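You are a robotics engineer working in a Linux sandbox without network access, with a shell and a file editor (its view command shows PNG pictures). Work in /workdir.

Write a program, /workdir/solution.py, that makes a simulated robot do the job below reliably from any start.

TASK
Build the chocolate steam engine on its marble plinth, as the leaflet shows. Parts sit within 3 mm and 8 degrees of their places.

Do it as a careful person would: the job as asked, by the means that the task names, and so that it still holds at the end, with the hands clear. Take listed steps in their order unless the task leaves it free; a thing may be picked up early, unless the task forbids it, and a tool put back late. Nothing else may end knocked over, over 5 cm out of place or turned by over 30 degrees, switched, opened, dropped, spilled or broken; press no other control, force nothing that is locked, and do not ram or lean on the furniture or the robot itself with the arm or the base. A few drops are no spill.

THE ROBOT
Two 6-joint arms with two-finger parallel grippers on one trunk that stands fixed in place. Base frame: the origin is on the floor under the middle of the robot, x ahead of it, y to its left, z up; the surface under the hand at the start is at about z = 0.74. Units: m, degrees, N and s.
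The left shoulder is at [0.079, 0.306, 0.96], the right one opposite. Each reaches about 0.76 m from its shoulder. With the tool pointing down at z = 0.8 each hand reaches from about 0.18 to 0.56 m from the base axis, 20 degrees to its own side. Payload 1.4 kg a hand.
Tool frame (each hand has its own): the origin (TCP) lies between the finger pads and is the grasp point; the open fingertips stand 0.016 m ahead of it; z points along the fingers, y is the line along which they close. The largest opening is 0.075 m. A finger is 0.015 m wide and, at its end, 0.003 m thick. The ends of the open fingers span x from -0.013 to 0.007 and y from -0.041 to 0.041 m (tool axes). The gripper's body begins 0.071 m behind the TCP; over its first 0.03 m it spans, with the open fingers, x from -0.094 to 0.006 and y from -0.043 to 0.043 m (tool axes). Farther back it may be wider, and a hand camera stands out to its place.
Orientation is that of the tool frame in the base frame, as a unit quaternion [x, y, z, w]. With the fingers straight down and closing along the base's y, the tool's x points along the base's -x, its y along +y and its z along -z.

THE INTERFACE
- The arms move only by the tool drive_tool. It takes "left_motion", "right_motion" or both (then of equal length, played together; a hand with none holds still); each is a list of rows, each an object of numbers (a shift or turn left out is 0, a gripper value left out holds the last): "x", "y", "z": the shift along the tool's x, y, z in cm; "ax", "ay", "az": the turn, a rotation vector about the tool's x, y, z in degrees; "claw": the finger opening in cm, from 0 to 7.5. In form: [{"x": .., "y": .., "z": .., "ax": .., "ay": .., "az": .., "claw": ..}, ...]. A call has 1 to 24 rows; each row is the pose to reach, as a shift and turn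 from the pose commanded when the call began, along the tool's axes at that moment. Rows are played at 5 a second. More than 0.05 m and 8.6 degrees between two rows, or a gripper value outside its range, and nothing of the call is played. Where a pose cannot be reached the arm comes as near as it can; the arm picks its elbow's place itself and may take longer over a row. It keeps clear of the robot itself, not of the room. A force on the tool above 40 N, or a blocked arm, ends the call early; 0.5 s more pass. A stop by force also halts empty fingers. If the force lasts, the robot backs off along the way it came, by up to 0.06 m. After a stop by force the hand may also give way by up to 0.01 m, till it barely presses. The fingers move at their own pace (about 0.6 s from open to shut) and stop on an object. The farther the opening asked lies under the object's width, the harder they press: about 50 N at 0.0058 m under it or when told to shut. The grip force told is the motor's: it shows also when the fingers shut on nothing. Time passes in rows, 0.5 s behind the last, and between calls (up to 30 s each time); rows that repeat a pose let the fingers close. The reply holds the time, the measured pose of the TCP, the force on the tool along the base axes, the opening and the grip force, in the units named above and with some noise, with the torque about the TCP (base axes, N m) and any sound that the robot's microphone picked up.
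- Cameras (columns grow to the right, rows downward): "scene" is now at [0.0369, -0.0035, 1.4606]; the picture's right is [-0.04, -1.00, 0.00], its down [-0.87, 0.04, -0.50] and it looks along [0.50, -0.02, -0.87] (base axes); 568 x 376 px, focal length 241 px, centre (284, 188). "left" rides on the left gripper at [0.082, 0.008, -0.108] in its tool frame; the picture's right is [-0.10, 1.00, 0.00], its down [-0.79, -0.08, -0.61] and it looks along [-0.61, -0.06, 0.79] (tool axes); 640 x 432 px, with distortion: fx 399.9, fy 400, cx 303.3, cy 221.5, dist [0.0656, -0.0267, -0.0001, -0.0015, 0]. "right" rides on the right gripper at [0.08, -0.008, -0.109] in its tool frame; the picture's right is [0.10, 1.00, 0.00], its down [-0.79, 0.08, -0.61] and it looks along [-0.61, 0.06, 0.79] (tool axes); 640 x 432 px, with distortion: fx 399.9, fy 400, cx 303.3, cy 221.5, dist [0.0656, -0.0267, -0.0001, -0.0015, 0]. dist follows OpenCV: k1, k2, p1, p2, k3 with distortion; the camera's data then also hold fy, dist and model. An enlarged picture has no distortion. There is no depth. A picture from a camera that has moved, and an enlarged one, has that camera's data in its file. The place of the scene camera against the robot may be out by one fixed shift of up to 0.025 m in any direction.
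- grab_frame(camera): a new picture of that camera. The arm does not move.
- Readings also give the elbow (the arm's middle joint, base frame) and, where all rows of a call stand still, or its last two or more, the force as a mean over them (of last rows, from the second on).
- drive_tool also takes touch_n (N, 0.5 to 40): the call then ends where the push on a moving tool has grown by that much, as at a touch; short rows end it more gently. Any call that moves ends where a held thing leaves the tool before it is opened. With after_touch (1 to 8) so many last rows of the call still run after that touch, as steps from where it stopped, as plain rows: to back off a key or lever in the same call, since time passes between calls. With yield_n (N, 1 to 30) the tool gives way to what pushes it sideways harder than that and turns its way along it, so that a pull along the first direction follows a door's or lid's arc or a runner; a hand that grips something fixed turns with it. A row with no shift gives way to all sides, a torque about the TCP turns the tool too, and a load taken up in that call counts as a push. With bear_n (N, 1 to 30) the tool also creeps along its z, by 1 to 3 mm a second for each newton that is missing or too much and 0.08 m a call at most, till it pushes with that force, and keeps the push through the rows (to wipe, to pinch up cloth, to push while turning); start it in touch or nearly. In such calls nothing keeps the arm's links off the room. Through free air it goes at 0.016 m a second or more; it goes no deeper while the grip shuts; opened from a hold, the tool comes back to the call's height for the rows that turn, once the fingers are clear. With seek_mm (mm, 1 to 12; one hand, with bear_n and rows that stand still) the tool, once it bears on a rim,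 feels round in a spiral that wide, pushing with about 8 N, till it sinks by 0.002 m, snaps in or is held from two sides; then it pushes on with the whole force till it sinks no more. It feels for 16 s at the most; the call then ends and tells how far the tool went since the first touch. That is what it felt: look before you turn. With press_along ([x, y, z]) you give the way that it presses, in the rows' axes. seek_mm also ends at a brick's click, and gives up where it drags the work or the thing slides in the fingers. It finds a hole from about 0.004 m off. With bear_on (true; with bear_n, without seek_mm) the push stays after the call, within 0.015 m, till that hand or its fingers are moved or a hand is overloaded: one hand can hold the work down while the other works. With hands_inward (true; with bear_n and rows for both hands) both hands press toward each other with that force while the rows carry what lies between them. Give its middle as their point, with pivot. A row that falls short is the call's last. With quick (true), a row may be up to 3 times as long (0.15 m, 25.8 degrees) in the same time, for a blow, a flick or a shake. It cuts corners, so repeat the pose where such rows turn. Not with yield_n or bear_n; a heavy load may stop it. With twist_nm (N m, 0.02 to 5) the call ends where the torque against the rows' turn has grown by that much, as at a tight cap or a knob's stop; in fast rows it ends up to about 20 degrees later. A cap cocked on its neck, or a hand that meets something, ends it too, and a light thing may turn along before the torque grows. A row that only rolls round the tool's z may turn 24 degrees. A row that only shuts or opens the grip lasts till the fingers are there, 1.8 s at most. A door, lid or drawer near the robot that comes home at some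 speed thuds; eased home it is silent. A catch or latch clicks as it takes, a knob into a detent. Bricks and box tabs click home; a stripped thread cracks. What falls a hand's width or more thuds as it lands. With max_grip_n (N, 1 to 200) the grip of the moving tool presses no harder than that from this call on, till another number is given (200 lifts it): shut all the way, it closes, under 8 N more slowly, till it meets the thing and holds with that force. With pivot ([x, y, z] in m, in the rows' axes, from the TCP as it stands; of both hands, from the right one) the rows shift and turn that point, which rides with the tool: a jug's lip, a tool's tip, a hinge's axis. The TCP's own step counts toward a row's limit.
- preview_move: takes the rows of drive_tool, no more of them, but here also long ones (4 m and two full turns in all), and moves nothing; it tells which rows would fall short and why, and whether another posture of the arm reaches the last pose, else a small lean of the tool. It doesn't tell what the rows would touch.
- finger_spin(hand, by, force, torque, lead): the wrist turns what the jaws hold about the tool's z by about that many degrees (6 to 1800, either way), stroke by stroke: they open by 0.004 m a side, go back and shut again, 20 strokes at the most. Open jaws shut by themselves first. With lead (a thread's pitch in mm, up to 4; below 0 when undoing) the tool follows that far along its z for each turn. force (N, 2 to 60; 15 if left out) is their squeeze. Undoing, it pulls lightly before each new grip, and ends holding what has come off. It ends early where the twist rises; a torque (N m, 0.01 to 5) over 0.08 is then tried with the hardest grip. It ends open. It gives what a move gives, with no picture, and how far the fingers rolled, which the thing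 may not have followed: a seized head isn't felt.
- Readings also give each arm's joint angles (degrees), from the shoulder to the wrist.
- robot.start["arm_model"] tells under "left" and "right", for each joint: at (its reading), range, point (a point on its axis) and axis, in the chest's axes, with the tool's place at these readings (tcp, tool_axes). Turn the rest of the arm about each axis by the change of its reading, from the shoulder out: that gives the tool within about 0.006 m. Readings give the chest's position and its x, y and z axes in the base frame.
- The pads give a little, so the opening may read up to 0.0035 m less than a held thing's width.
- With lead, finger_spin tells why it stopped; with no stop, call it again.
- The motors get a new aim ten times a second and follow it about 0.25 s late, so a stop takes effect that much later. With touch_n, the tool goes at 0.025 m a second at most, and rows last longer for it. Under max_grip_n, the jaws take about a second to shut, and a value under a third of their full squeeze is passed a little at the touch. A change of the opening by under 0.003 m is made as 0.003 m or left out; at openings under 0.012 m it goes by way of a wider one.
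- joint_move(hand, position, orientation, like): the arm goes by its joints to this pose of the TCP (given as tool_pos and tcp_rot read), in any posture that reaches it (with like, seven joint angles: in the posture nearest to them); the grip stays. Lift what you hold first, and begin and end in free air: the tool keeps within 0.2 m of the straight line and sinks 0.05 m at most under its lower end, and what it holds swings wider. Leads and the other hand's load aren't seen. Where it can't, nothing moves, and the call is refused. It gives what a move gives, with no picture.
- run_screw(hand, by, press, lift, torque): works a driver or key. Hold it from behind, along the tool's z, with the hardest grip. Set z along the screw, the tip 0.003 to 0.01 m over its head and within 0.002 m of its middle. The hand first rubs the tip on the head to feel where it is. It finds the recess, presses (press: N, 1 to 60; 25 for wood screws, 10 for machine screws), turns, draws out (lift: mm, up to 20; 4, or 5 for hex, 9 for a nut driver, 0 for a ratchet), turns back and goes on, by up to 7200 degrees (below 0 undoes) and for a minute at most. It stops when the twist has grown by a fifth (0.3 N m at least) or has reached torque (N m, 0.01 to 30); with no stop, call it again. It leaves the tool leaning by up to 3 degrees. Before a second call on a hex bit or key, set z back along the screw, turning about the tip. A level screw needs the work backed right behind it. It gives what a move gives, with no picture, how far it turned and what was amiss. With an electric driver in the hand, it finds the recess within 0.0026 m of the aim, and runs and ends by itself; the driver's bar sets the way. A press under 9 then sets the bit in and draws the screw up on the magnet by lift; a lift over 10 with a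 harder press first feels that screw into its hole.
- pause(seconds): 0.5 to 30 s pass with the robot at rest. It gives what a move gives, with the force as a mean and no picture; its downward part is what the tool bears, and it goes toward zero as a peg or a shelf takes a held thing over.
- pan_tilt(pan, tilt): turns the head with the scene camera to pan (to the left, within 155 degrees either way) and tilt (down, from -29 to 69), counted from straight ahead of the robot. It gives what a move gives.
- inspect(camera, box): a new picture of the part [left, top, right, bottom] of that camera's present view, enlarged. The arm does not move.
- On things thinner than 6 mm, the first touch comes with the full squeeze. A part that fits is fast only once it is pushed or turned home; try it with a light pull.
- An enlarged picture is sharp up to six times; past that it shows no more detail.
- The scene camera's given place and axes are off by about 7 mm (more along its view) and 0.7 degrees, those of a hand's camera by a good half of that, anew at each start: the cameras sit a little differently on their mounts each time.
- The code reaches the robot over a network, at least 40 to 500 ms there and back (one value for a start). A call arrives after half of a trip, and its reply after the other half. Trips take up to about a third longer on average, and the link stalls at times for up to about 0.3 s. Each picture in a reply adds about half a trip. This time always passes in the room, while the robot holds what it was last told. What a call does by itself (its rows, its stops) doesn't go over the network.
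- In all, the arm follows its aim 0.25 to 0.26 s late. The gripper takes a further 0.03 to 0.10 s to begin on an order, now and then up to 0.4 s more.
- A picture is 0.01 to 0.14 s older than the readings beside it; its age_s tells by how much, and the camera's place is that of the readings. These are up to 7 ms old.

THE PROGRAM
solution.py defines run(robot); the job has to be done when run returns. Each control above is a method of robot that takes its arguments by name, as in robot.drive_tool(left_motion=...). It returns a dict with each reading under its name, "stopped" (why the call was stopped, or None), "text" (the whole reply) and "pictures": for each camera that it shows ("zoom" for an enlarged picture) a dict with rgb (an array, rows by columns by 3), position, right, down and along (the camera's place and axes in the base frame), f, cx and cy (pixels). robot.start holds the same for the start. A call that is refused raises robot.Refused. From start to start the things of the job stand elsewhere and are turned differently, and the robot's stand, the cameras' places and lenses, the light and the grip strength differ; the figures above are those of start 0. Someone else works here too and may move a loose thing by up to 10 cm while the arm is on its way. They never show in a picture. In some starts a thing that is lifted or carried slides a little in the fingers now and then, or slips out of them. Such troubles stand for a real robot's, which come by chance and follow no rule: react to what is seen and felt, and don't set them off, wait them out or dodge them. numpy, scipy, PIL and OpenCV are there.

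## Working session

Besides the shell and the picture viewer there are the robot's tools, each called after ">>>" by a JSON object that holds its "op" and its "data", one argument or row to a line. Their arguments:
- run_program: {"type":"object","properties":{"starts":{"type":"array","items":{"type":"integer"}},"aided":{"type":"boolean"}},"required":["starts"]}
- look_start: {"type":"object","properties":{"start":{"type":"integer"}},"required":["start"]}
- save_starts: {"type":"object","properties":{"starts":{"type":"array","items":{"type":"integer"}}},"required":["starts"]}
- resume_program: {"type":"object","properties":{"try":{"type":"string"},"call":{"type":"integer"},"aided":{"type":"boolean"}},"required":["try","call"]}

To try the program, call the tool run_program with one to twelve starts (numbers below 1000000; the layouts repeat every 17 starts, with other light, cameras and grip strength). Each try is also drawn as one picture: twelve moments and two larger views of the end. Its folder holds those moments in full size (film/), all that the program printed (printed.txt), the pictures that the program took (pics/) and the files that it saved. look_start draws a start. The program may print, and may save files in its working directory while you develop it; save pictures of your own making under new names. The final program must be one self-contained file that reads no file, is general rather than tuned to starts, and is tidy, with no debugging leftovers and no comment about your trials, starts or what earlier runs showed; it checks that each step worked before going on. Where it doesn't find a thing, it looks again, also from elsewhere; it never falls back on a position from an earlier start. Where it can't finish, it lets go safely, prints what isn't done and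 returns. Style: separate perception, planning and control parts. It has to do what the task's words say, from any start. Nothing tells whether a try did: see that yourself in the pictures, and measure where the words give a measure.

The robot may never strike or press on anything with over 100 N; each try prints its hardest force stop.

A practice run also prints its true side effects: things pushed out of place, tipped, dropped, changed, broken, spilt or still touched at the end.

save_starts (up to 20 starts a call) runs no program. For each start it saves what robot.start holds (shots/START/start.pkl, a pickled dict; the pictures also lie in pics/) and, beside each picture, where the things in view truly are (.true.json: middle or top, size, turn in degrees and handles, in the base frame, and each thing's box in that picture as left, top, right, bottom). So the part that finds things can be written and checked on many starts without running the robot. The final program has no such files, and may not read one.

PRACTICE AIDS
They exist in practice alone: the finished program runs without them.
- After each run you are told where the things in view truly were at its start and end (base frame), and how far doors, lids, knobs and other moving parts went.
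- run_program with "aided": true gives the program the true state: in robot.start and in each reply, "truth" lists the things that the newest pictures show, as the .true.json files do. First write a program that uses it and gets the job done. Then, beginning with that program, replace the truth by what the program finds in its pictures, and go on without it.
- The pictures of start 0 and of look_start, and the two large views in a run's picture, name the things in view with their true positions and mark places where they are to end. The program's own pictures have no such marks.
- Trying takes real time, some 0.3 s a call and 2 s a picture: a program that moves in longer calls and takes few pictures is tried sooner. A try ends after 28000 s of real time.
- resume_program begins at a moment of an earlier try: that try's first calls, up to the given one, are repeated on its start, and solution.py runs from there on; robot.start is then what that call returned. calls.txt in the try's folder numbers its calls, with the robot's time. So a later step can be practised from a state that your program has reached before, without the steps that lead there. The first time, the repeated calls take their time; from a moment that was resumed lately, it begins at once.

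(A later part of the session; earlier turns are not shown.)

```bash
cd /workdir && ls && wc -l src/* && cat src/10_geometry.py src/20_kinematics.py src/30_solids.py
```

```text
build.py
colfit.py
dev.py
dimfit.py
dims.json
dry.sh
exp
finger.json
grid.py
lib.py
models0.py
mont.py
old
pics
runs
shots
show.py
sim.py
solution.py
src
start0
tmp
   86 src/10_geometry.py
   59 src/20_kinematics.py
  150 src/30_solids.py
  245 src/40_catalogue.py
  178 src/50_pictures.py
  146 src/52_fitting.py
  123 src/54_finding.py
  161 src/56_scene.py
  277 src/60_grasping.py
   63 src/62_paths.py
  178 src/70_control.py
   71 src/80_task.py
 1737 total
import functools
import itertools
from dataclasses import dataclass, field

import cv2
import numpy as np
from scipy.optimize import linprog
from scipy.spatial.transform import Rotation

MM = 1e-3
DEG = np.pi / 180
X, Y, Z = np.eye(3)


# ======================================================================================
# Geometry
# ======================================================================================

def unit(v):
    v = np.asarray(v, float)
    return v / np.maximum(np.linalg.norm(v, axis=-1, keepdims=True), 1e-12)


def rot(vector):
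    """Rotation matrix (or a stack of them) of a rotation vector."""
    return Rotation.from_rotvec(np.reshape(vector, (-1, 3))).as_matrix().reshape(np.shape(vector) + (3,))


def rotvec(R):
    return Rotation.from_matrix(np.reshape(R, (-1, 3, 3))).as_rotvec().reshape(np.shape(R)[:-1])


def pose(R=np.eye(3), p=(0, 0, 0)):
    """4 x 4 pose (or a stack of them) from rotation and position."""
    R, p = np.asarray(R, float), np.asarray(p, float)
    T = np.zeros(np.broadcast_shapes(R.shape[:-2], p.shape[:-1]) + (4, 4))
    T[..., :3, :3], T[..., :3, 3], T[..., 3, 3] = R, p, 1
    return T


def shift(p):
    return pose(p=p)


def inv(T):
    Rt = np.swapaxes(T[..., :3, :3], -1, -2)
    return pose(Rt, -(Rt @ T[..., :3, 3:])[..., 0])


def apply(T, points):
    return np.asarray(points) @ np.swapaxes(T[..., :3, :3], -1, -2) + (T[:3, 3] if T.ndim == 2 else T[..., None, :3, 3])


def step_pose(d):
    """Pose of a small step: three shifts and a rotation vector."""
    return pose(rot(d[..., 3:]), d[..., :3])


def pose_step(T):
    return np.concatenate([T[..., :3, 3], rotvec(T[..., :3, :3])], -1)


def turn_between(a, b):
    """The smallest rotation that takes direction a to direction b."""
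    a, b = unit(a), unit(b)
    axis = np.cross(a, b)
    if np.linalg.norm(axis) < 1e-9 and a @ b < 0:
        axis = np.cross(a, X if abs(a[0]) < 0.9 else Y) * 1e-9
    return rot(unit(axis) * np.arctan2(np.linalg.norm(axis), a @ b))


def angle_between(a, b):
    return np.arccos(np.clip(np.sum(unit(a) * unit(b), -1), -1, 1))


def pose_gap(A, B):
    """Distance and angle between two poses."""
    d = pose_step(inv(A) @ B)
    return np.linalg.norm(d[..., :3], axis=-1), np.linalg.norm(d[..., 3:], axis=-1)


def blend(A, B, share):
    """Poses on the straight way from A to B."""
    share = np.asarray(share, float)[..., None]
    turn = rotvec(A[:3, :3].T @ B[:3, :3])
    return pose(A[:3, :3] @ rot(share * turn), A[:3, 3] + share * (B[:3, 3] - A[:3, 3]))


# ======================================================================================
# Arm kinematics
# ======================================================================================

SIDES = ("left", "right")
ARM_BASE = {"left": np.array([0.06, 0.3, 0.96]), "right": np.array([0.06, -0.3, 0.96])}
SHOULDER_OUT, UPPER_ARM, FOREARM, WRIST_LINK = 0.02, 0.264, np.array([0.245, 0, 0.06]), 0.074
WRIST_TO_TCP = np.array([0.044, 0, 0.1663])
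TOOL_AT_ZERO = np.array([[0, 0, 1], [0, 1, 0], [-1, 0, 0]], float)
# base yaw, shoulder, elbow, wrist pitch, wrist yaw, roll
JOINT_LOW = np.array([-140, -88, -90, -88, -88, -118]) * DEG
JOINT_HIGH = np.array([140, 118, 175, 88, 88, 118]) * DEG


def arm_chain(side, q):
    """Shoulder, elbow, wrist and hand centre (..., 4, 3) and the tool pose at joint angles q."""
    q = np.asarray(q, float)
    shape = q.shape[:-1]
    q = q.reshape(-1, 6)
    base = rot(q[:, :1] * Z)
    upper = base @ rot(q[:, 1:2] * Y)
    fore = upper @ rot((q[:, 2:3] - np.pi / 2) * Y)
    link = fore @ rot(q[:, 3:4] * Y)
    tool = link @ rot(q[:, 4:5] * Z) @ rot(q[:, 5:6] * X) @ TOOL_AT_ZERO
    steps = [ARM_BASE[side] + base @ X * SHOULDER_OUT, upper @ Z * UPPER_ARM, fore @ FOREARM, link @ X * WRIST_LINK]
    points = np.cumsum(np.stack(steps, 1), 1)
    return points.reshape(shape + (4, 3)), pose(tool, points[:, 3] + tool @ WRIST_TO_TCP).reshape(shape + (4, 4))


def forward(side, q):
    return arm_chain(side, q)[1]


def inverse(side, T):
    """Joint angles (elbow up) for tool poses, and the room left to the nearest limit (negative: out of reach).

    Each millimetre left to the arm's full stretch counts as a degree of room.
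    """
    shape = T.shape[:-2]
    T = T.reshape(-1, 4, 4)
    centre = T[:, :3, 3] - T[:, :3, :3] @ WRIST_TO_TCP - ARM_BASE[side]
    yaw = np.arctan2(centre[:, 1], centre[:, 0])
    M = rot(-yaw[:, None] * Z) @ T[:, :3, :3] @ TOOL_AT_ZERO.T
    pitch = np.arctan2(-M[:, 2, 0], M[:, 0, 0])
    out = np.hypot(centre[:, 0], centre[:, 1]) - SHOULDER_OUT - WRIST_LINK * np.cos(pitch)
    up = centre[:, 2] + WRIST_LINK * np.sin(pitch)
    fore, crank = np.linalg.norm(FOREARM), np.arctan2(FOREARM[2], FOREARM[0])
    cos_bend = (out ** 2 + up ** 2 - UPPER_ARM ** 2 - fore ** 2) / (2 * UPPER_ARM * fore)
    bend = np.arccos(np.clip(cos_bend, -1, 1))
    shoulder = np.arctan2(out, up) - np.arctan2(fore * np.sin(bend), UPPER_ARM + fore * np.cos(bend))
    elbow = bend + crank
    wrist = (pitch - shoulder - elbow + 1.5 * np.pi) % (2 * np.pi) - np.pi
    q = np.stack([yaw, shoulder, elbow, wrist, np.arcsin(np.clip(M[:, 1, 0], -1, 1)),
                  np.arctan2(-M[:, 1, 2], M[:, 1, 1])], -1)
    stretch_left = (UPPER_ARM + fore - np.hypot(out, up)) / MM * DEG
    room = np.minimum(np.minimum(q - JOINT_LOW, JOINT_HIGH - q).min(-1), stretch_left)
    return q.reshape(shape + (6,)), room.reshape(shape)


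# ======================================================================================
# Solid models: unions of convex pieces
# ======================================================================================

TABLE, WHITE, DARK, MILK, RED, CREAM, GOLD, YELLOW, GREY, UNKNOWN = range(10)


class Piece:
    """A convex solid through a stack of rings of equally many corners (given in mm)."""

    def __init__(self, rings, material):
        rings = np.asarray(rings, float) * MM
        levels, n = rings.shape[:2]
        self.material = material
        self.corners = rings.reshape(-1, 3)
        self.low, self.high = self.corners.min(0), self.corners.max(0)
        self.centre = (self.low + self.high) / 2
        self.radius = np.linalg.norm(self.corners - self.centre, axis=1).max()
        after = np.roll(rings, -1, 1)
        sides = np.cross(after[1:] - rings[:-1], rings[1:] - after[:-1]).reshape(-1, 3)
        caps = np.cross(rings[[0, -1]], after[[0, -1]]).sum(1)
        anchors = np.vstack([rings[:-1].reshape(-1, 3), rings[[0, -1], 0]])
        normals = unit(np.vstack([sides, caps]))
        self.normals = normals * np.sign(np.sum(normals * (anchors - self.corners.mean(0)), 1))[:, None]
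        self.offsets = (self.corners @ self.normals.T).max(0)
        corner = np.arange(levels * n).reshape(levels, n)
        face = np.vstack([np.full(n, len(sides)), corner[:-1], np.full(n, len(sides) + 1)])
        around = np.stack([corner, np.roll(corner, -1, 1), face[:-1], face[1:]], -1)
        along = np.stack([corner[:-1], corner[1:], corner[:-1], np.roll(corner[:-1], 1, 1)], -1)
        edges = np.vstack([around.reshape(-1, 4), along.reshape(-1, 4)])
        self.edge_ends, self.edge_normals = self.corners[edges[:, :2]], self.normals[edges[:, 2:]]


def rectangle(x, y, z, inset=0.0):
    (x0, x1), (y0, y1) = [(a + inset, b - inset) for a, b in (x, y)]
    return [(x0, y0, z), (x1, y0, z), (x1, y1, z), (x0, y1, z)]


def span(middle, size):
    return middle - size / 2, middle + size / 2


def block(x, y, z, material, bevel=0.0):
    """A box over three ranges, its top edges bevelled."""
    rings = [rectangle(x, y, z[0]), rectangle(x, y, z[1] - bevel)]
    return Piece(rings + [rectangle(x, y, z[1], bevel)] * (bevel > 0), material)


def along_axis(points, axis):
    """Points given as (u, v, height), with the height laid along axis 0, 1 or 2."""
    return np.roll(points, axis + 1, -1)


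def prism(outline, ends, axis, material):
    return Piece(along_axis([[(u, v, h) for u, v in outline] for h in ends], axis), material)


def turned(profile, material, at=(0, 0, 0), axis=2, n=24):
    """A solid of revolution through (height, radius) pairs."""
    angle = np.arange(n) * 2 * np.pi / n
    rings = [np.stack([r * np.cos(angle), r * np.sin(angle), np.full(n, h)], 1) for h, r in profile]
    return Piece(along_axis(rings, axis) + np.array(at), material)


class Shape:
    """A rigid union of convex pieces."""

    def __init__(self, pieces):
        self.pieces = pieces
        self.corners = np.vstack([p.corners for p in pieces])
        self.low, self.high = self.corners.min(0), self.corners.max(0)
        self.centre = (self.low + self.high) / 2
        self.radius = np.linalg.norm(self.corners - self.centre, axis=1).max()
        self.centres, self.radii = np.array([p.centre for p in pieces]), np.array([p.radius for p in pieces])
        self.edge_ends = np.vstack([p.edge_ends for p in pieces])
        self.edge_normals = np.vstack([p.edge_normals for p in pieces])
        self.edge_sharp = np.sum(self.edge_normals[:, 0] * self.edge_normals[:, 1], 1) < np.cos(50 * DEG)

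    def cast(self, origin, rays, hits, owner):
        """Enter into hits where these unit rays (in the shape's frame) meet the shape first."""
        towards = self.centres - origin
        reach = np.sqrt(np.maximum(np.sum(towards ** 2, 1) - self.radii ** 2, 0))
        near = towards @ rays.T >= np.where(reach > 0, reach, -np.inf)[:, None]
        for k in np.flatnonzero(near.any(1)):
            piece, index = self.pieces[k], np.flatnonzero(near[k])
            gap = piece.offsets - piece.normals @ origin
            front = gap < 0
            if not front.any():
                continue
            nearness = (piece.normals / np.where(np.abs(gap) < 1e-9, 1e-9, gap)[:, None]) @ rays[index].T
            entry = nearness[front].min(0)
            met = (entry > nearness[~front].max(0)) & (entry > hits.nearness[index])
            index = index[met]
            hits.nearness[index], hits.material[index], hits.owner[index] = entry[met], piece.material, owner
            hits.normal[index] = piece.normals[front][nearness[front][:, met].argmin(0)]

    def distance(self, points, far):
        """Signed distance of points from the shape, never overstated, and cut off at far (one value a point)."""
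        result = np.array(far, float)
        near = np.flatnonzero(np.maximum(self.low - points, points - self.high).max(1) < far)
        for piece in self.pieces if len(near) else ():
            to_box = np.maximum(piece.low - points[near], points[near] - piece.high)
            to_box = np.linalg.norm(np.maximum(to_box, 0), axis=1) + np.minimum(to_box.max(1), 0)
            close = to_box < result[near]
            index = near[close]
            to_faces = (points[index] @ piece.normals.T - piece.offsets).max(1, initial=-1.0)
            result[index] = np.minimum(result[index], np.maximum(to_faces, to_box[close]))
        return result

    @functools.cache
    def surface_points(self, spacing):
        """Points about that far apart along the shape's edges."""
        share = np.linspace(0, 1, int(2 * self.radius / spacing) + 2)[:, None, None]
        points = (self.edge_ends[:, 0] * share + self.edge_ends[:, 1] * (1 - share)).reshape(-1, 3)
        return points[np.unique(np.round(points / spacing), axis=0, return_index=True)[1]]


def spread_of(shift_sd, turn_sd):
    """Covariance of a pose step from its standard deviations (one or three for each)."""
    return np.diag(np.concatenate([np.broadcast_to(shift_sd, 3), np.broadcast_to(turn_sd, 3)]) ** 2)


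@dataclass(eq=False)
class Body:
    """A pose with, unless it is a camera's, a shape; spread is the pose's covariance in its own axes."""
    pose: np.ndarray
    shape: Shape = None
    spread: np.ndarray = None

    @property
    def centre(self):
        return apply(self.pose, self.shape.centre)

    @property
    def corners(self):
        return apply(self.pose, self.shape.corners)


class Hits:
    """What a bundle of rays meets: one over the distance, material, index of the body and surface normal."""

    def __init__(self, origin, rays, bodies):
        n = len(rays)
        self.nearness, self.normal = np.zeros(n), np.zeros((n, 3))
        self.material, self.owner = np.full(n, UNKNOWN), np.full(n, -1)
        for index, body in enumerate(bodies):
            R = body.pose[:3, :3]
            body.shape.cast((origin - body.pose[:3, 3]) @ R, rays @ R, self, index)
```

```bash
cd /workdir && cat src/40_catalogue.py
```

```text
# ======================================================================================
# Catalogue: the parts, where the leaflet puts them, and the hand
# (lengths in mm; x runs from the engine's front to its rear, z is up)
# ======================================================================================

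TABLE_Z, BOARD_HEIGHT = 0.74, 6 * MM
BOTH = (-1, 1)


def peg(x, foot, top, radius):
    return turned([(foot, radius), (top - 1.6, radius), (top, radius - 1.6)], CREAM, (x, 0, 0), n=16)


def mirrored(side, a, b):
    return sorted((side * a, side * b))


def plinth_shape():
    pieces = [block(span(0, 250), span(0, 109.6), (0, 18.9), WHITE), block((109, 118.3), span(0, 59.1), (26.8, 41), RED)]
    pieces += [block(span(30.15 * (k - 3.5), 11.9), span(0, 80), (18.9, 21.6), MILK) for k in range(8)]
    pieces += [block(span(0, 236.2), span(22.6 * s, 7.2), (21.6, 26), DARK) for s in BOTH]
    for x in (slot + 8.4 * s for slot in AXLES for s in BOTH):
        outline = [(18.9, x - 3.1), (44.1, x - 3.1), (47.6, x), (44.1, x + 3.1), (18.9, x + 3.1)]
        pieces.append(prism(outline, span(0, 34.3), 1, DARK))
    for x in (-32.3, 26):
        pieces += [block(span(x, 15.7), span(0, 27.7), (18.9, 61.8), DARK), peg(x, 61.8, 69.3, 4.2)]
    return Shape(pieces)


def wheelset_shape():
    pieces = [turned([(-18.6, 4.2), (18.6, 4.2)], DARK, axis=1, n=16)]
    for s in BOTH:
        pieces += [turned([(18.6 * s, 16.6), (25 * s, 16.6)], RED, axis=1, n=32),
                   turned([(25 * s, 4.7), (25.6 * s, 4.7)], GOLD, axis=1, n=12)]
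    return Shape(pieces)


def footplate_shape():
    pads = [((-67.65, -40.4), span(0, 22.3)), ((-20.4, 6.85), span(0, 22.3)), ((26.4, 37), (8, 19.75)),
            ((37, 59.55), span(0, 39.5)), ((71.15, 95.3), span(0, 45.4))]
    pieces = [block((-99, 101), span(0, 53.9), (0, 8.8), DARK), block((-101.1, -99), span(0, 53.9), (0, 8.8), RED),
              peg(-89.7, 8.8, 18, 3.65)]
    return Shape(pieces + [block(x, y, (8.8, 15.2), CREAM, bevel=1.6) for x, y in pads])


def boiler_shape():
    axis = dict(at=(0, 0, 25.7), axis=0, n=32)
    pieces = [turned([(-46, 19.6), (-44.7, 20.95), (44.7, 20.95), (46, 19.6)], MILK, **axis),
              turned([(-46.7, 17.1), (-45, 17.1)], DARK, **axis), block((-42.3, 41.2), span(0, 31), (0, 11.4), MILK)]
    pieces += [turned([(x - 1.55, 21.5), (x + 1.55, 21.5)], GOLD, **axis) for x in (-17.85, 12.25, 41.35)]
    for x in BOILER_PEGS:
        pieces += [turned([(40, 9.5), (47.7, 9.5)], MILK, (x, 0, 0), n=16), peg(x, 47.7, 56.9, 3.63)]
    return Shape(pieces)


def walls(length, width, thickness, heights, material):
    x, y = length / 2, width / 2
    return [piece for s in BOTH for piece in (block(mirrored(s, x - thickness, x), (-y, y), heights, material),
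                                              block((-x, x), mirrored(s, y - thickness, y), heights, material))]


def cab_shape():
    pieces = walls(42.3, 48.3, 3.83, (0, 29.8), RED) + walls(42.3, 48.3, 3.83, (47.5, 55.9), RED)
    for s, t in itertools.product(BOTH, BOTH):
        pieces += [block(mirrored(s, 17.32, 21.15), mirrored(t, 14.4, 24.15), (29.8, 47.5), RED),
                   block(mirrored(s, 12.4, 21.15), mirrored(t, 20.32, 24.15), (29.8, 47.5), RED)]
    return Shape(pieces)


def bunker_shape():
    return Shape(walls(32.1, 53.2, 3.25, (0, 23.6), MILK) + [block(span(0, 31), span(0, 52), (7, 10.8), MILK),
                                                             block(span(0, 31), span(0, 2.5), (10.8, 19.9), MILK)])


def roof_shape():
    arch = [(-27, 7), (27, 7), (27, 10.5), (14.9, 15.9), (0, 17.4), (-14.9, 15.9), (-27, 10.5)]
    return Shape([prism(arch, span(0, 48), 0, CREAM), block(span(0, 33.2), span(0, 39.2), (0, 7), CREAM)])


def leaflet_shape():
    return Shape([prism([(0, 0), (267, 154), (267, 157), (0, 3)], span(0, 432), 1, WHITE)])


def turns_about(axis, count):
    return pose(rot(np.arange(count)[:, None] * 2 * np.pi / count * axis))


@dataclass(eq=False)
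class Kind:
    """A sort of part. It can rest with any of downs pointing down; a pinch is (point, closing axis, width, cost)."""
    name: str
    shape: Shape
    symmetries: np.ndarray
    downs: list
    pinches: list
    grip_n: float = 10
    enough_support: float = 0.6

    def rests(self):
        """Its poses of rest, with the middle over the origin of a level floor."""
        for down in self.downs:
            R = turn_between(down, -Z)
            middle = R @ self.shape.centre
            yield pose(R, [-middle[0], -middle[1], -(self.shape.corners @ R[2]).min()])

    def turned_rests(self, step):
        """The poses of rest at all headings, that far apart, which its symmetries leave distinct."""
        for rest in self.rests():
            keeps_level = np.sum(self.symmetries[:, :3, :3] @ rest[2, :3] @ rest[2, :3] > 0.999)
            yield pose(rot(np.arange(0, 2 * np.pi / keeps_level - 1e-6, step)[:, None] * Z)) @ rest


def both_ways(pinches):
    return [(point, s * axis, width, cost) for point, axis, width, cost in pinches for s in BOTH]


def round_peg(point, width, cost):
    return [(point, axis, width, cost) for axis in turns_about(Z, 12)[:6, :3, 1]]


def box_pinches(length, width, heights):
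    """Across the middle of a box at these (height, cost), and near its upper corners."""
    top = max(heights)[0] + 2
    return ([((0, 0, z), axis, size, cost) for axis, size in ((X, length), (Y, width)) for z, cost in heights]
            + [((s * (length / 2 - 6), 0, top), Y, width, 2) for s in BOTH]
            + [((0, s * (width / 2 - 6), top), X, length, 2) for s in BOTH])


def round_kind(name, profiles, material, downs, pinches, grip_n=8):
    return Kind(name, Shape([turned(profile, material) for profile in profiles]), turns_about(Z, 24), downs,
                [((0, 0, height), Y, width, cost) for height, width, cost in pinches], grip_n)


AXLES, BOILER_PEGS = (-56.2, -8.2, 56.2), (-32.4, -2.3, 26.85)
ONCE, TWICE = turns_about(Z, 1), turns_about(Z, 2)
LEAFLET = Kind("leaflet", leaflet_shape(), ONCE, [-Z], [], enough_support=0.3)
BOARD = Kind("board", Shape([block(span(0, 267.6), span(0, 246.8), (0, 6), WHITE)]), TWICE, [-Z], [])
PLINTH = Kind("plinth", plinth_shape(), ONCE, [-Z], [])
WHEELSET = Kind("wheelset", wheelset_shape(), (TWICE[:, None] @ turns_about(Y, 24)).reshape(-1, 4, 4), [-Z, Y],
                [((0, 0, 0), Y, 51.2, 0), ((0, 21.8, 0), X, 33.2, 1), ((0, 0, 0), X, 8.4, 1)])
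FOOTPLATE = Kind("footplate", footplate_shape(), ONCE, [-Z, Z, Y, -Y], both_ways(
    [((2 + x, 0, 6), Y, 53.9, (x / 18) ** 2) for x in (0, -15, 15, -30, 30, -60, 60)]
    + [((-6.8, 0, 12.6), X, 27.2, 4), ((0, 0, 12.6), Y, 22.3, 4)]), 25)
BOILER = Kind("boiler", boiler_shape(), ONCE, [-Z, X, -X, (0, 1, -0.26), (0, -1, -0.26)], both_ways(
    [((x, 0, 25.7), Y, 42, (x / 14) ** 2) for x in (0, -12, 12, -28, 28)]
    + [((0, 0, 25.7), rot(a * DEG * X) @ Y, 42, (a / 20) ** 2) for a in (-30, -15, 15, 30)]
    + [((-2.3, 0, 28.4), Z, 56.9, 3)] + round_peg((-2.3, 0, 52), 7.3, 5)), 25)
CAB = Kind("cab", cab_shape(), TWICE, [-Z, Z, X, Y], box_pinches(42.3, 48.3, [(10, 0.5), (26, 0), (50, 0.5)])
           + [((s * 11, 22.2, 52), t * Y, 3.8, 4) for s in BOTH for t in BOTH]
           + [((19.2, s * 14, 52), t * X, 3.8, 4) for s in BOTH for t in BOTH], 12)
BUNKER = Kind("bunker", bunker_shape(), TWICE, [-Z, Z, X, Y], box_pinches(32.1, 53.2, [(12, 0), (18, 0.3)]), 12)
ROOF = Kind("roof", roof_shape(), TWICE, [-Z, Z, X],
            [((0, y, z), X, 48, (y / 12) ** 2) for y, z in ((0, 12.5), (-12, 12), (12, 12), (-20, 11), (20, 11))]
            + [((x, 0, 9), Y, 54, 1 + (x / 14) ** 2) for x in (0, -18, 18)], 12)
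FUNNEL = round_kind("funnel", [[(0, 8.65), (21.8, 8.65)], [(21.8, 8.65), (31.5, 12.6), (37.3, 13)]], DARK,
                    [-Z, Z, (1, 0, -0.125)], [(33, 25.8, 0), (12, 17.3, 0)])
STEAM_DOME = round_kind("steam dome", [[(0, 11.4), (12.6, 11.4), (18.5, 9.1), (20.7, 6.5), (22, 3)]], GOLD,
                        [-Z, X], [(8, 22.8, 0), (11, 22.8, 1)])
SAND_DOME = round_kind("sand dome", [[(0, 9), (12.9, 9), (17, 5)]], CREAM, [-Z, Z, X], [(8, 18, 0), (11, 18, 1)])
LAMP = round_kind("lamp", [[(0, 8), (15.9, 8), (20.8, 4)]], YELLOW, [-Z, Z, X], [(10, 16, 0), (13.5, 16, 0.7)])
TRUFFLE = round_kind("truffle", [[(0, 7.9), (3, 10), (17.9, 10), (23, 7.8), (24, 3)]], DARK, [-Z, X],
                     [(12, 20, 0), (16, 20, 0.3)], 5)


@dataclass(eq=False)
class Seat:
    """Where a part goes on its carrier, how far above that it first meets what guides it, and from what heights
    it may slide home by itself where the fingers have no room to go all the way."""
    kind: Kind
    carrier: Kind
    place: tuple
    entry: float
    slides: tuple = ()


STEPS = [[Seat(WHEELSET, PLINTH, (x, 0, 42.6), 20) for x in AXLES],
         [Seat(FOOTPLATE, PLINTH, (-4.05, 0, 61.8), 7.5)],
         [Seat(BOILER, FOOTPLATE, (-29.85, 0, 8.8), 6.5)],
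         [Seat(BUNKER, FOOTPLATE, (83.2, 0, 8.8), 6.5), Seat(CAB, FOOTPLATE, (43, 0, 8.8), 6.5)],
         [Seat(LAMP, FOOTPLATE, (-89.7, 0, 8.8), 9.2, (4, 7))]
         + [Seat(kind, BOILER, (x, 0, 47.7), 9.2, (5,)) for kind, x in zip((FUNNEL, STEAM_DOME, SAND_DOME), BOILER_PEGS)],
         [Seat(TRUFFLE, BUNKER, (0, 12.3 * s, 10.8), 13, (4, 8, 11)) for s in BOTH] + [Seat(ROOF, CAB, (0, 0, 48.9), 7)]]
SEATS = [seat for step in STEPS for seat in step]


@dataclass(eq=False)
class Thing(Body):
    """A body of a known kind; seat is where it sits on the engine, if it does."""
    kind: Kind = None
    seat: Seat = None


# Sections of a finger across the tool's z: z, least and greatest x, inner and outer face from the pad
FINGER = np.array([(16, -1, 4.4, 0, 2.9), (13, -6.9, 6, 0, 2.7), (0, -18.3, 6, 0, 5), (-10, -26.4, 6, 0.4, 6.7),
                   (-16, -31.4, 6, 0.7, 8.4), (-22, -36.1, 6, 0.9, 11.1), (-35, -52.4, 6, 2.8, 16.5),
                   (-46, -94, 6, 3, 26), (-62, -94, 6, 3.5, 28)])
CAMERA_MOUNTS = {"left": ((80, 7.8, -108.5), (-0.098, 0.995, 0), (-0.609, -0.0595, 0.791)),
                 "right": ((80, -7.8, -109.5), (0.098, 0.995, 0), (-0.609, 0.0595, 0.791))}


def camera_pose(position, right, along):
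    along = unit(along)
    down = unit(np.cross(along, right))
    return pose(np.stack([np.cross(down, along), down, along], 1), position)


def nominal_mount(side):
    position, right, along = CAMERA_MOUNTS[side]
    return camera_pose(np.array(position) * MM, right, along)


def finger_shapes(gap):
    """The tips, and the roots with the palm, of the two fingers at that opening (in m), in the tool frame."""
    tips, roots = [], [block((-95, 8), span(0, 140), (-85, -58), GREY)]
    for s in BOTH:
        rings = [rectangle((x0, x1), mirrored(s, gap / MM / 2 + inner, gap / MM / 2 + outer), z)
                 for z, x0, x1, inner, outer in FINGER]
        for k in range(len(rings) - 1):
            (tips if k < 6 else roots).append(Piece(rings[k:k + 2], GREY))
    return Shape(tips), Shape(roots)


def hand_balls(gap):
    """Balls (x, y, z, radius) that fill the hand at that opening (in m), with some spare away from the fingertips."""
    balls = []
    for z in (14.6, 12, 8, 4, 0, -5, -10, -16, -24, -35, -48):
        x0, x1, inner, outer = [np.interp(-z, -FINGER[:, 0], column) for column in FINGER.T[1:]]
        radius = (outer - inner) / 2
        for x in np.linspace(x0 + radius, x1 - radius, int((x1 - x0) / max(4.5, 1.6 * radius)) + 1):
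            balls += [(x, s * (gap / MM / 2 + inner + radius), z, radius) for s in BOTH]
    half = max(34, gap / MM / 2 + 20)
    balls += [(x, y, -73, 16) for x in np.linspace(-84, -5, 5) for y in np.linspace(-half, half, 6)]
    balls += [(-44, 0, z, 34) for z in (-105, -130, -155)] + [(-44, 0, -185, 50)]
    balls += [(x, 0, -122, 9) for x in (0, 18, 36, 54, 70)]
    for side in SIDES:
        corners = np.array(list(itertools.product(BOTH, BOTH, BOTH))) * 7 - 13 * Z
        balls += [(*corner, 7) for corner in apply(nominal_mount(side), corners * MM) / MM]
    return np.array(balls) * MM


TRUNK = Body(np.eye(4), Shape([block((-300, 175), span(0, 850), (500, 900), GREY)]
                              + [turned([(900, 70), (1030, 70)], GREY, (60, y, 0), n=12) for y in (-300, 300)]
                              + [turned([(900, 60), (1500, 60)], GREY, n=12)]))
```

```bash
cd /workdir && cat src/50_pictures.py src/52_fitting.py
```

```text
# ======================================================================================
# Perception: pictures and their colours
# ======================================================================================

# For each material from TABLE to GREY: mean, standard deviation and correlations of its colour
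# features (log red/green, log blue/green, log brightness), counted from those of the lit table top
COLOURS = np.array([
    [(0.002, -0.002, -0.14), (0.014, 0.014, 0.17), (-0.12, -0.17, 0.29)],
    [(0.124, -0.121, 0.13), (0.017, 0.018, 0.21), (-0.43, -0.43, 0.44)],
    [(0.341, -0.193, -1.25), (0.104, 0.065, 0.31), (-0.80, -0.65, 0.60)],
    [(0.511, -0.390, -0.97), (0.070, 0.088, 0.23), (-0.91, -0.39, 0.41)],
    [(1.026, -0.199, -0.90), (0.211, 0.081, 0.25), (-0.78, -0.32, 0.21)],
    [(0.162, -0.273, 0.13), (0.030, 0.029, 0.19), (-0.77, -0.51, 0.60)],
    [(0.337, -0.831, -0.62), (0.053, 0.113, 0.19), (-0.84, 0.19, -0.07)],
    [(0.283, -1.141, -0.32), (0.019, 0.228, 0.15), (-0.62, -0.23, -0.10)],
    [(0.087, -0.077, -0.91), (0.037, 0.037, 0.37), (-0.73, -0.35, 0.29)]])
WHITE_OVER_TABLE = np.array([0.128, -0.126, 0.33])
WHITENING = [np.linalg.inv(np.linalg.cholesky(np.outer(sd, sd) * [[1, a, b], [a, 1, c], [b, c, 1]])).astype(np.float32)
             for _, sd, (a, b, c) in COLOURS]


def colour_features(rgb):
    return np.log(np.maximum(rgb, 0) + 4) @ np.float32([[1, 0, 1 / 3], [-1, -1, 1 / 3], [0, 1, 1 / 3]])


def table_tint(rgb):
    """The hue that a camera gives the table top, the bluest large surface in its picture."""
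    features = colour_features(cv2.blur(rgb, (5, 5))[::5, ::5]).reshape(-1, 3)
    hues = features[(features[:, 2] > np.log(80)) & (features[:, 2] < np.log(235)), :2]
    blueness = hues[:, 1] - hues[:, 0]
    tint = np.median(hues[blueness >= np.percentile(blueness, 70)], 0)
    for _ in range(3):
        apart = np.linalg.norm(hues - tint, axis=1)
        tint = np.median(hues[apart <= max(0.04, apart.min())], 0)
    return tint


def table_brightness(rgb, tint):
    """How bright the lit table top comes out at this picture's exposure."""
    features = colour_features(cv2.blur(rgb, (5, 5))[::5, ::5]).reshape(-1, 3)
    features = np.vstack([features, features - WHITE_OVER_TABLE])
    usable = (np.linalg.norm(features[:, :2] - tint, axis=1) < 0.04) & (features[:, 2] > np.log(50))
    return np.percentile(features[usable, 2], 70) if usable.sum() > 50 else np.log(150)


def stitch(whole, details, scale):
    """The whole picture at a larger scale, with enlarged parts of it laid in at the same exposure."""
    rgb = cv2.resize(whole["rgb"].astype(np.float32), None, fx=scale, fy=scale, interpolation=cv2.INTER_CUBIC)
    f, centre = whole["f"] * scale, np.array([whole["cx"], whole["cy"]]) * scale
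    for detail in details:
        k = f / detail["f"]
        warp = np.column_stack([k * np.eye(2), centre - k * np.array([detail["cx"], detail["cy"]]) + (k - 1) / 2])
        unclipped = 255 * (detail["rgb"].max(-1) < 253).astype(np.uint8)
        part, inside = [cv2.warpAffine(image, warp, rgb.shape[1::-1]) for image in (detail["rgb"], unclipped)]
        inside = inside == 255
        if inside.any():
            rgb[inside] = part[inside] * (rgb[inside].mean() / part[inside].mean())
    return rgb, f, centre


class View:
    """A picture without distortion, taken by a camera body; riders are bodies given in the camera's frame."""

    def __init__(self, rgb, f, centre, camera, tint, riders=()):
        self.smooth = cv2.GaussianBlur(rgb, (0, 0), 0.7)
        self.f, self.middle, self.size = f, centre - 0.5, np.array(rgb.shape[1::-1])
        self.camera, self.riders = camera, list(riders)
        self.table_colour = np.float32([*tint, table_brightness(rgb, tint)])
        self.charts = {}

    @property
    def eye(self):
        return self.camera.pose[:3, 3]

    def local(self, points):
        return apply(inv(self.camera.pose), points)

    def pixels(self, local):
        return local[..., :2] / np.maximum(local[..., 2:], 1e-3) * self.f + self.middle

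    def project(self, points):
        return self.pixels(self.local(points))

    def rays(self, pixels):
        local = np.concatenate([(pixels - self.middle) / self.f, np.ones_like(pixels[..., :1])], -1)
        return unit(local) @ self.camera.pose[:3, :3].T

    def at_height(self, pixel, z):
        ray = self.rays(pixel)
        return self.eye + ray * (z - self.eye[2]) / min(ray[2], -0.05)

    def holds(self, pixels, margin=0.0):
        return np.all((pixels >= margin) & (pixels <= self.size - 1 - margin), -1)

    def may_show(self, body):
        pixels = self.project(body.corners)
        return self.local(body.centre)[2] > 0 and (pixels.max(0) > 0).all() and (pixels.min(0) < self.size).all()

    def placed_riders(self):
        return [Body(self.camera.pose @ rider.pose, rider.shape) for rider in self.riders]

    def cast(self, pixels, bodies):
        return Hits(self.eye, self.rays(pixels), bodies)

    def colours(self, pixels):
        return cv2.remap(self.smooth, pixels.astype(np.float32), None, cv2.INTER_LINEAR,
                         borderMode=cv2.BORDER_REPLICATE)

    def likeness(self, rgb):
        """How well each material explains these colours, from 0 to 1 for the best one."""
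        features = colour_features(rgb) - self.table_colour
        odds = np.zeros(rgb.shape[:-1] + (UNKNOWN + 1,), np.float32)
        for material, whiten in enumerate(WHITENING):
            apart = (features - np.float32(COLOURS[material, 0])) @ whiten.T
            odds[..., material] = np.sqrt(np.linalg.det(whiten)) * (1 + np.sum(apart ** 2, -1) / 4) ** -1.75
        return odds / odds.max(-1, keepdims=True)

    def chart(self, stride):
        """The likeness of the materials on a coarser grid."""
        if stride not in self.charts:
            cells = self.size // stride
            whole_cells = self.smooth[:cells[1] * stride, :cells[0] * stride]
            self.charts[stride] = self.likeness(cv2.resize(whole_cells, tuple(cells), interpolation=cv2.INTER_AREA))
        return self.charts[stride]

    def covered(self, bodies, stride):
        """Which cells of that grid lie within the outline of the bodies."""
        mask = np.zeros(self.size[::-1] // stride, np.uint8)
        for body in bodies:
            to_camera = inv(self.camera.pose) @ body.pose
            for piece in body.shape.pieces:
                local = apply(to_camera, piece.corners)
                if local[:, 2].max() > 0.01:
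                    cells = np.clip((self.pixels(local) + 0.5) / stride - 0.5, -2e4, 2e4)
                    cv2.fillConvexPoly(mask, cv2.convexHull(np.round(cells).astype(np.int32)), 1)
        return mask > 0


class Template:
    """The materials that some bodies should show on a view's coarse grid."""

    def __init__(self, view, bodies, stride, margin=0):
        cells = np.vstack([view.project(body.corners) for body in bodies]) / stride
        limits = -margin, view.size // stride + margin
        self.low = np.clip(np.floor(cells.min(0)), limits[0], limits[1] - 1).astype(int)
        self.high = np.clip(np.ceil(cells.max(0)), self.low + 1, limits[1]).astype(int)
        grid = np.stack(np.meshgrid(*[np.arange(a, b) for a, b in zip(self.low, self.high)]), -1)
        hits = view.cast((grid.reshape(-1, 2) + 0.5) * stride - 0.5, bodies)
        self.material = hits.material.reshape(grid.shape[:2])
        self.areas = np.bincount(hits.material, minlength=UNKNOWN + 1)[:UNKNOWN]
        self.stride = stride

    def slide(self, gain, window):
        """The best sum of gain over the template, shifted by up to window cells, and that shift in pixels."""
        low, high = self.low - window, self.high + window
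        patch = np.zeros((high[1] - low[1], high[0] - low[0], gain.shape[2]), np.float32)
        (x0, y0), (x1, y1) = np.clip([low, high], 0, gain.shape[1::-1])
        patch[y0 - low[1]:y1 - low[1], x0 - low[0]:x1 - low[0]] = gain[y0:y1, x0:x1]
        offsets = np.arange(-window, window + 1)
        score = -1e-3 * np.hypot(offsets, offsets[:, None])
        for material in np.flatnonzero(self.areas):
            score += cv2.matchTemplate(np.ascontiguousarray(patch[..., material]),
                                       (self.material == material).astype(np.float32), cv2.TM_CCORR)
        row, column = np.unravel_index(score.argmax(), score.shape)
        return score[row, column], np.array([offsets[column], offsets[row]]) * self.stride


def gain_chart(view, stride, hiding):
    """What each cell says for (1) or against (-1) each material; cells behind these bodies say nothing."""
    return (2 * view.chart(stride) - 1) * ~view.covered(hiding + view.placed_riders(), stride)[..., None]


def stride_for(view, body):
    """A grid on which the body is some twenty cells across."""
    across = 2 * body.shape.radius * view.f / np.linalg.norm(body.centre - view.eye)
    return int(2 ** np.clip(np.round(np.log2(across / 30)), 1, 3))


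# ======================================================================================
# Perception: fitting poses to the edges in a picture
# ======================================================================================

class Edges:
    """Points on the edges of one body that a view should show, with the picture's edges found near them."""

    def __init__(self, view, body, bodies, reach, most=300):
        self.view, self.body = view, body
        self._sample(bodies + view.placed_riders(), most)
        if len(self.points):
            self._search(int(min(reach * np.median(self.per_metre), 40)) + 3)

    def _sample(self, bodies, most):
        view, shape = self.view, self.body.shape
        to_camera = inv(view.camera.pose) @ self.body.pose
        eye = inv(to_camera)[:3, 3]
        facing = np.einsum("ekj,ej->ek", shape.edge_normals, eye - shape.edge_ends[:, 0]) > 0
        ends = apply(to_camera, shape.edge_ends)
        ends = ends[((facing[:, 0] != facing[:, 1]) | (facing[:, 0] & shape.edge_sharp)) & (ends[..., 2].min(1) > 0.02)]
        run = np.diff(view.pixels(ends), axis=1)[:, 0]
        length = np.linalg.norm(run, axis=1)
        total = np.cumsum(length)
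        marks = np.arange(1.5, length.sum(), 3.0)
        which = np.searchsorted(total, marks)
        share = np.stack([total[which] - marks, length[which] - total[which] + marks], 1) / ends[which, :, 2]
        local = np.einsum("ek,ekj->ej", share / share.sum(1, keepdims=True), ends[which])
        keep = np.flatnonzero(view.holds(view.pixels(local), 6))
        keep = keep[::len(keep) // (3 * most) + 1]
        depth = np.linalg.norm(local, axis=1)
        keep = keep[view.cast(view.pixels(local[keep]), bodies).nearness * (depth[keep] - 0.3 * MM) < 1]
        pixels, normals = view.pixels(local[keep]), unit(run[which[keep]]) @ np.array([[0, 1], [-1, 0]])
        beside = np.maximum(1.5, 0.4 * MM * view.f / local[keep, 2:])
        one, other = [view.cast(pixels + s * beside * normals, bodies) for s in BOTH]
        own = bodies.index(self.body)
        covered = [(h.owner != own) & (h.nearness * (depth[keep] - 3 * MM) > 1) for h in (one, other)]
        differs = (one.material != other.material) | (np.sum(one.normal * other.normal, 1) < 0.7)
        good = differs & ((one.owner == own) | (other.owner == own)) & ~covered[0] & ~covered[1]
        keep = keep[good]
        self.points, self.pixels, self.normals = apply(inv(to_camera), local[keep]), pixels[good], normals[good]
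        self.materials = np.stack([one.material[good], other.material[good]], 1)
        self.per_metre = view.f / local[keep, 2]

    def _search(self, reach):
        across = np.arange(-reach - 3, reach + 4)
        line = self.pixels[:, None] + across[:, None] * self.normals[:, None]
        tangent = self.normals[:, None, ::-1] * (1, -1)
        profile = sum(self.view.colours(line + s * tangent) for s in (-1.2, 0, 1.2)) / 3
        slope = np.linalg.norm(profile[:, 2:] - profile[:, :-2], axis=-1)
        before, here, after = slope[:, 1:-3], slope[:, 2:-2], slope[:, 3:-1]
        peak = (here > before) & (here >= after) & (here > 3) & self.view.holds(line[:, 3:-3], 4)
        self.offsets = across[3:-3] + 0.5 * (before - after) / np.minimum(before - 2 * here + after, -1e-6) * peak
        self.strength = peak * here ** 2 / (here ** 2 + 10 ** 2) * self._plausible(profile)

    def _plausible(self, profile):
        """How well the colours on both sides of each place on the profiles suit the materials expected there."""
        like = np.take_along_axis(self.view.likeness(profile), self.materials[:, None], -1)
        before, after = like[:, :-6], like[:, 6:]
        change = np.maximum(before[..., 0] - after[..., 0], after[..., 1] - before[..., 1])
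        crease = 0.4 * np.minimum(before[..., 0], after[..., 0])
        return 0.1 + 0.9 * np.where(self.materials[:, :1] == self.materials[:, 1:], crease, np.clip(2 * change, 0, 1))

    def match(self, width):
        """Camera-frame points, their distance in pixels to the best edge within about width (m), and its weight."""
        local = apply(inv(self.view.camera.pose) @ self.body.pose, self.points)
        miss = np.sum((self.view.pixels(local) - self.pixels) * self.normals, 1)[:, None] - self.offsets
        weight = self.strength * np.exp(-0.5 * (miss / np.maximum(width * self.per_metre, 1.2)[:, None]) ** 2)
        best = weight.argmax(1)[:, None]
        return local, np.take_along_axis(miss, best, 1)[:, 0], np.take_along_axis(weight, best, 1)[:, 0]

    def linearise(self, width):
        """Residuals, their weights, and their derivatives by a step of the camera and of the body."""
        local, miss, weight = self.match(width)
        pull = np.column_stack([self.normals, -np.sum(self.normals * local[:, :2], 1) / local[:, 2]])
        pull *= self.per_metre[:, None]
        on_body = pull @ self.view.camera.pose[:3, :3].T @ self.body.pose[:3, :3]
        variance = 0.8 ** 2 + (width * self.per_metre) ** 2
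        return (miss, weight / variance, -np.hstack([pull, np.cross(local, pull)]),
                np.hstack([on_body, np.cross(self.points, on_body)]))

    def support(self):
        """The share of the edges between two materials that the picture confirms, and their number."""
        clear = self.materials[:, 0] != self.materials[:, 1]
        if not clear.any():
            return 0.0, 0
        return float(np.minimum(2 * self.match(0.5 * MM)[2][clear], 1).mean()), int(clear.sum())


class Fit:
    """Moves the free bodies or camera, against their priors, till the measured bodies' edges lie on the view's.

    The priors are the poses and spreads that the free bodies have; guesses may give other poses to begin from.
    """

    def __init__(self, view, bodies, measured, free, guesses=(), reaches=(6 * MM, 2.5 * MM, 1.2 * MM)):
        self.priors = {b: (b.pose, np.linalg.inv(b.spread)) for b in free}
        self.slots = {b: slice(6 * i, 6 * i + 6) for i, b in enumerate(free)}
        for body, guess in guesses:
            body.pose = guess
        for reach in reaches:
            self.edges = {b: Edges(view, b, bodies, reach) for b in measured}
            for width in np.geomspace(reach / 2, reach / 4, 4):
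                self._step(width)

    def _step(self, width):
        H, g = np.zeros((6 * len(self.slots),) * 2), np.zeros(6 * len(self.slots))
        for body, (mean, information) in self.priors.items():
            H[self.slots[body], self.slots[body]] = information
            g[self.slots[body]] = information @ pose_step(inv(mean) @ body.pose)
        for edges in self.edges.values():
            if len(edges.points):
                miss, weight, *blocks = edges.linearise(width)
                used = [(self.slots[b], J) for b, J in zip((edges.view.camera, edges.body), blocks) if b in self.slots]
                for row, J in used:
                    g[row] += J.T @ (weight * miss)
                    for column, K in used:
                        H[row, column] += J.T @ (weight[:, None] * K)
        self.covariance = np.linalg.inv(H)
        steps = -self.covariance @ g
        for body, slot in self.slots.items():
            body.pose = body.pose @ step_pose(steps[slot])

    def spread(self, body):
        return self.covariance[self.slots[body], self.slots[body]]

    def support(self, body):
        return self.edges[body].support()

    def overall_support(self):
        shares, counts = np.transpose([edges.support() for edges in self.edges.values()])
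        return shares @ counts / (counts.sum() + 10)

    def undo(self, bodies):
        for body in bodies:
            body.pose = self.priors[body][0]


def colour_shift(view, bodies, distance, window):
    """The shift across the line of sight, up to window at that distance, that best lays the bodies on their colours."""
    per_metre = view.f / distance
    stride = int(2 ** np.clip(np.round(np.log2(1.2 * MM * per_metre)), 1, 3))
    cells = int(window * per_metre / stride) + 1
    pixels = Template(view, bodies, stride, cells).slide(gain_chart(view, stride, []), cells)[1]
    return shift(view.camera.pose[:3, :2] @ pixels / per_metre)
```

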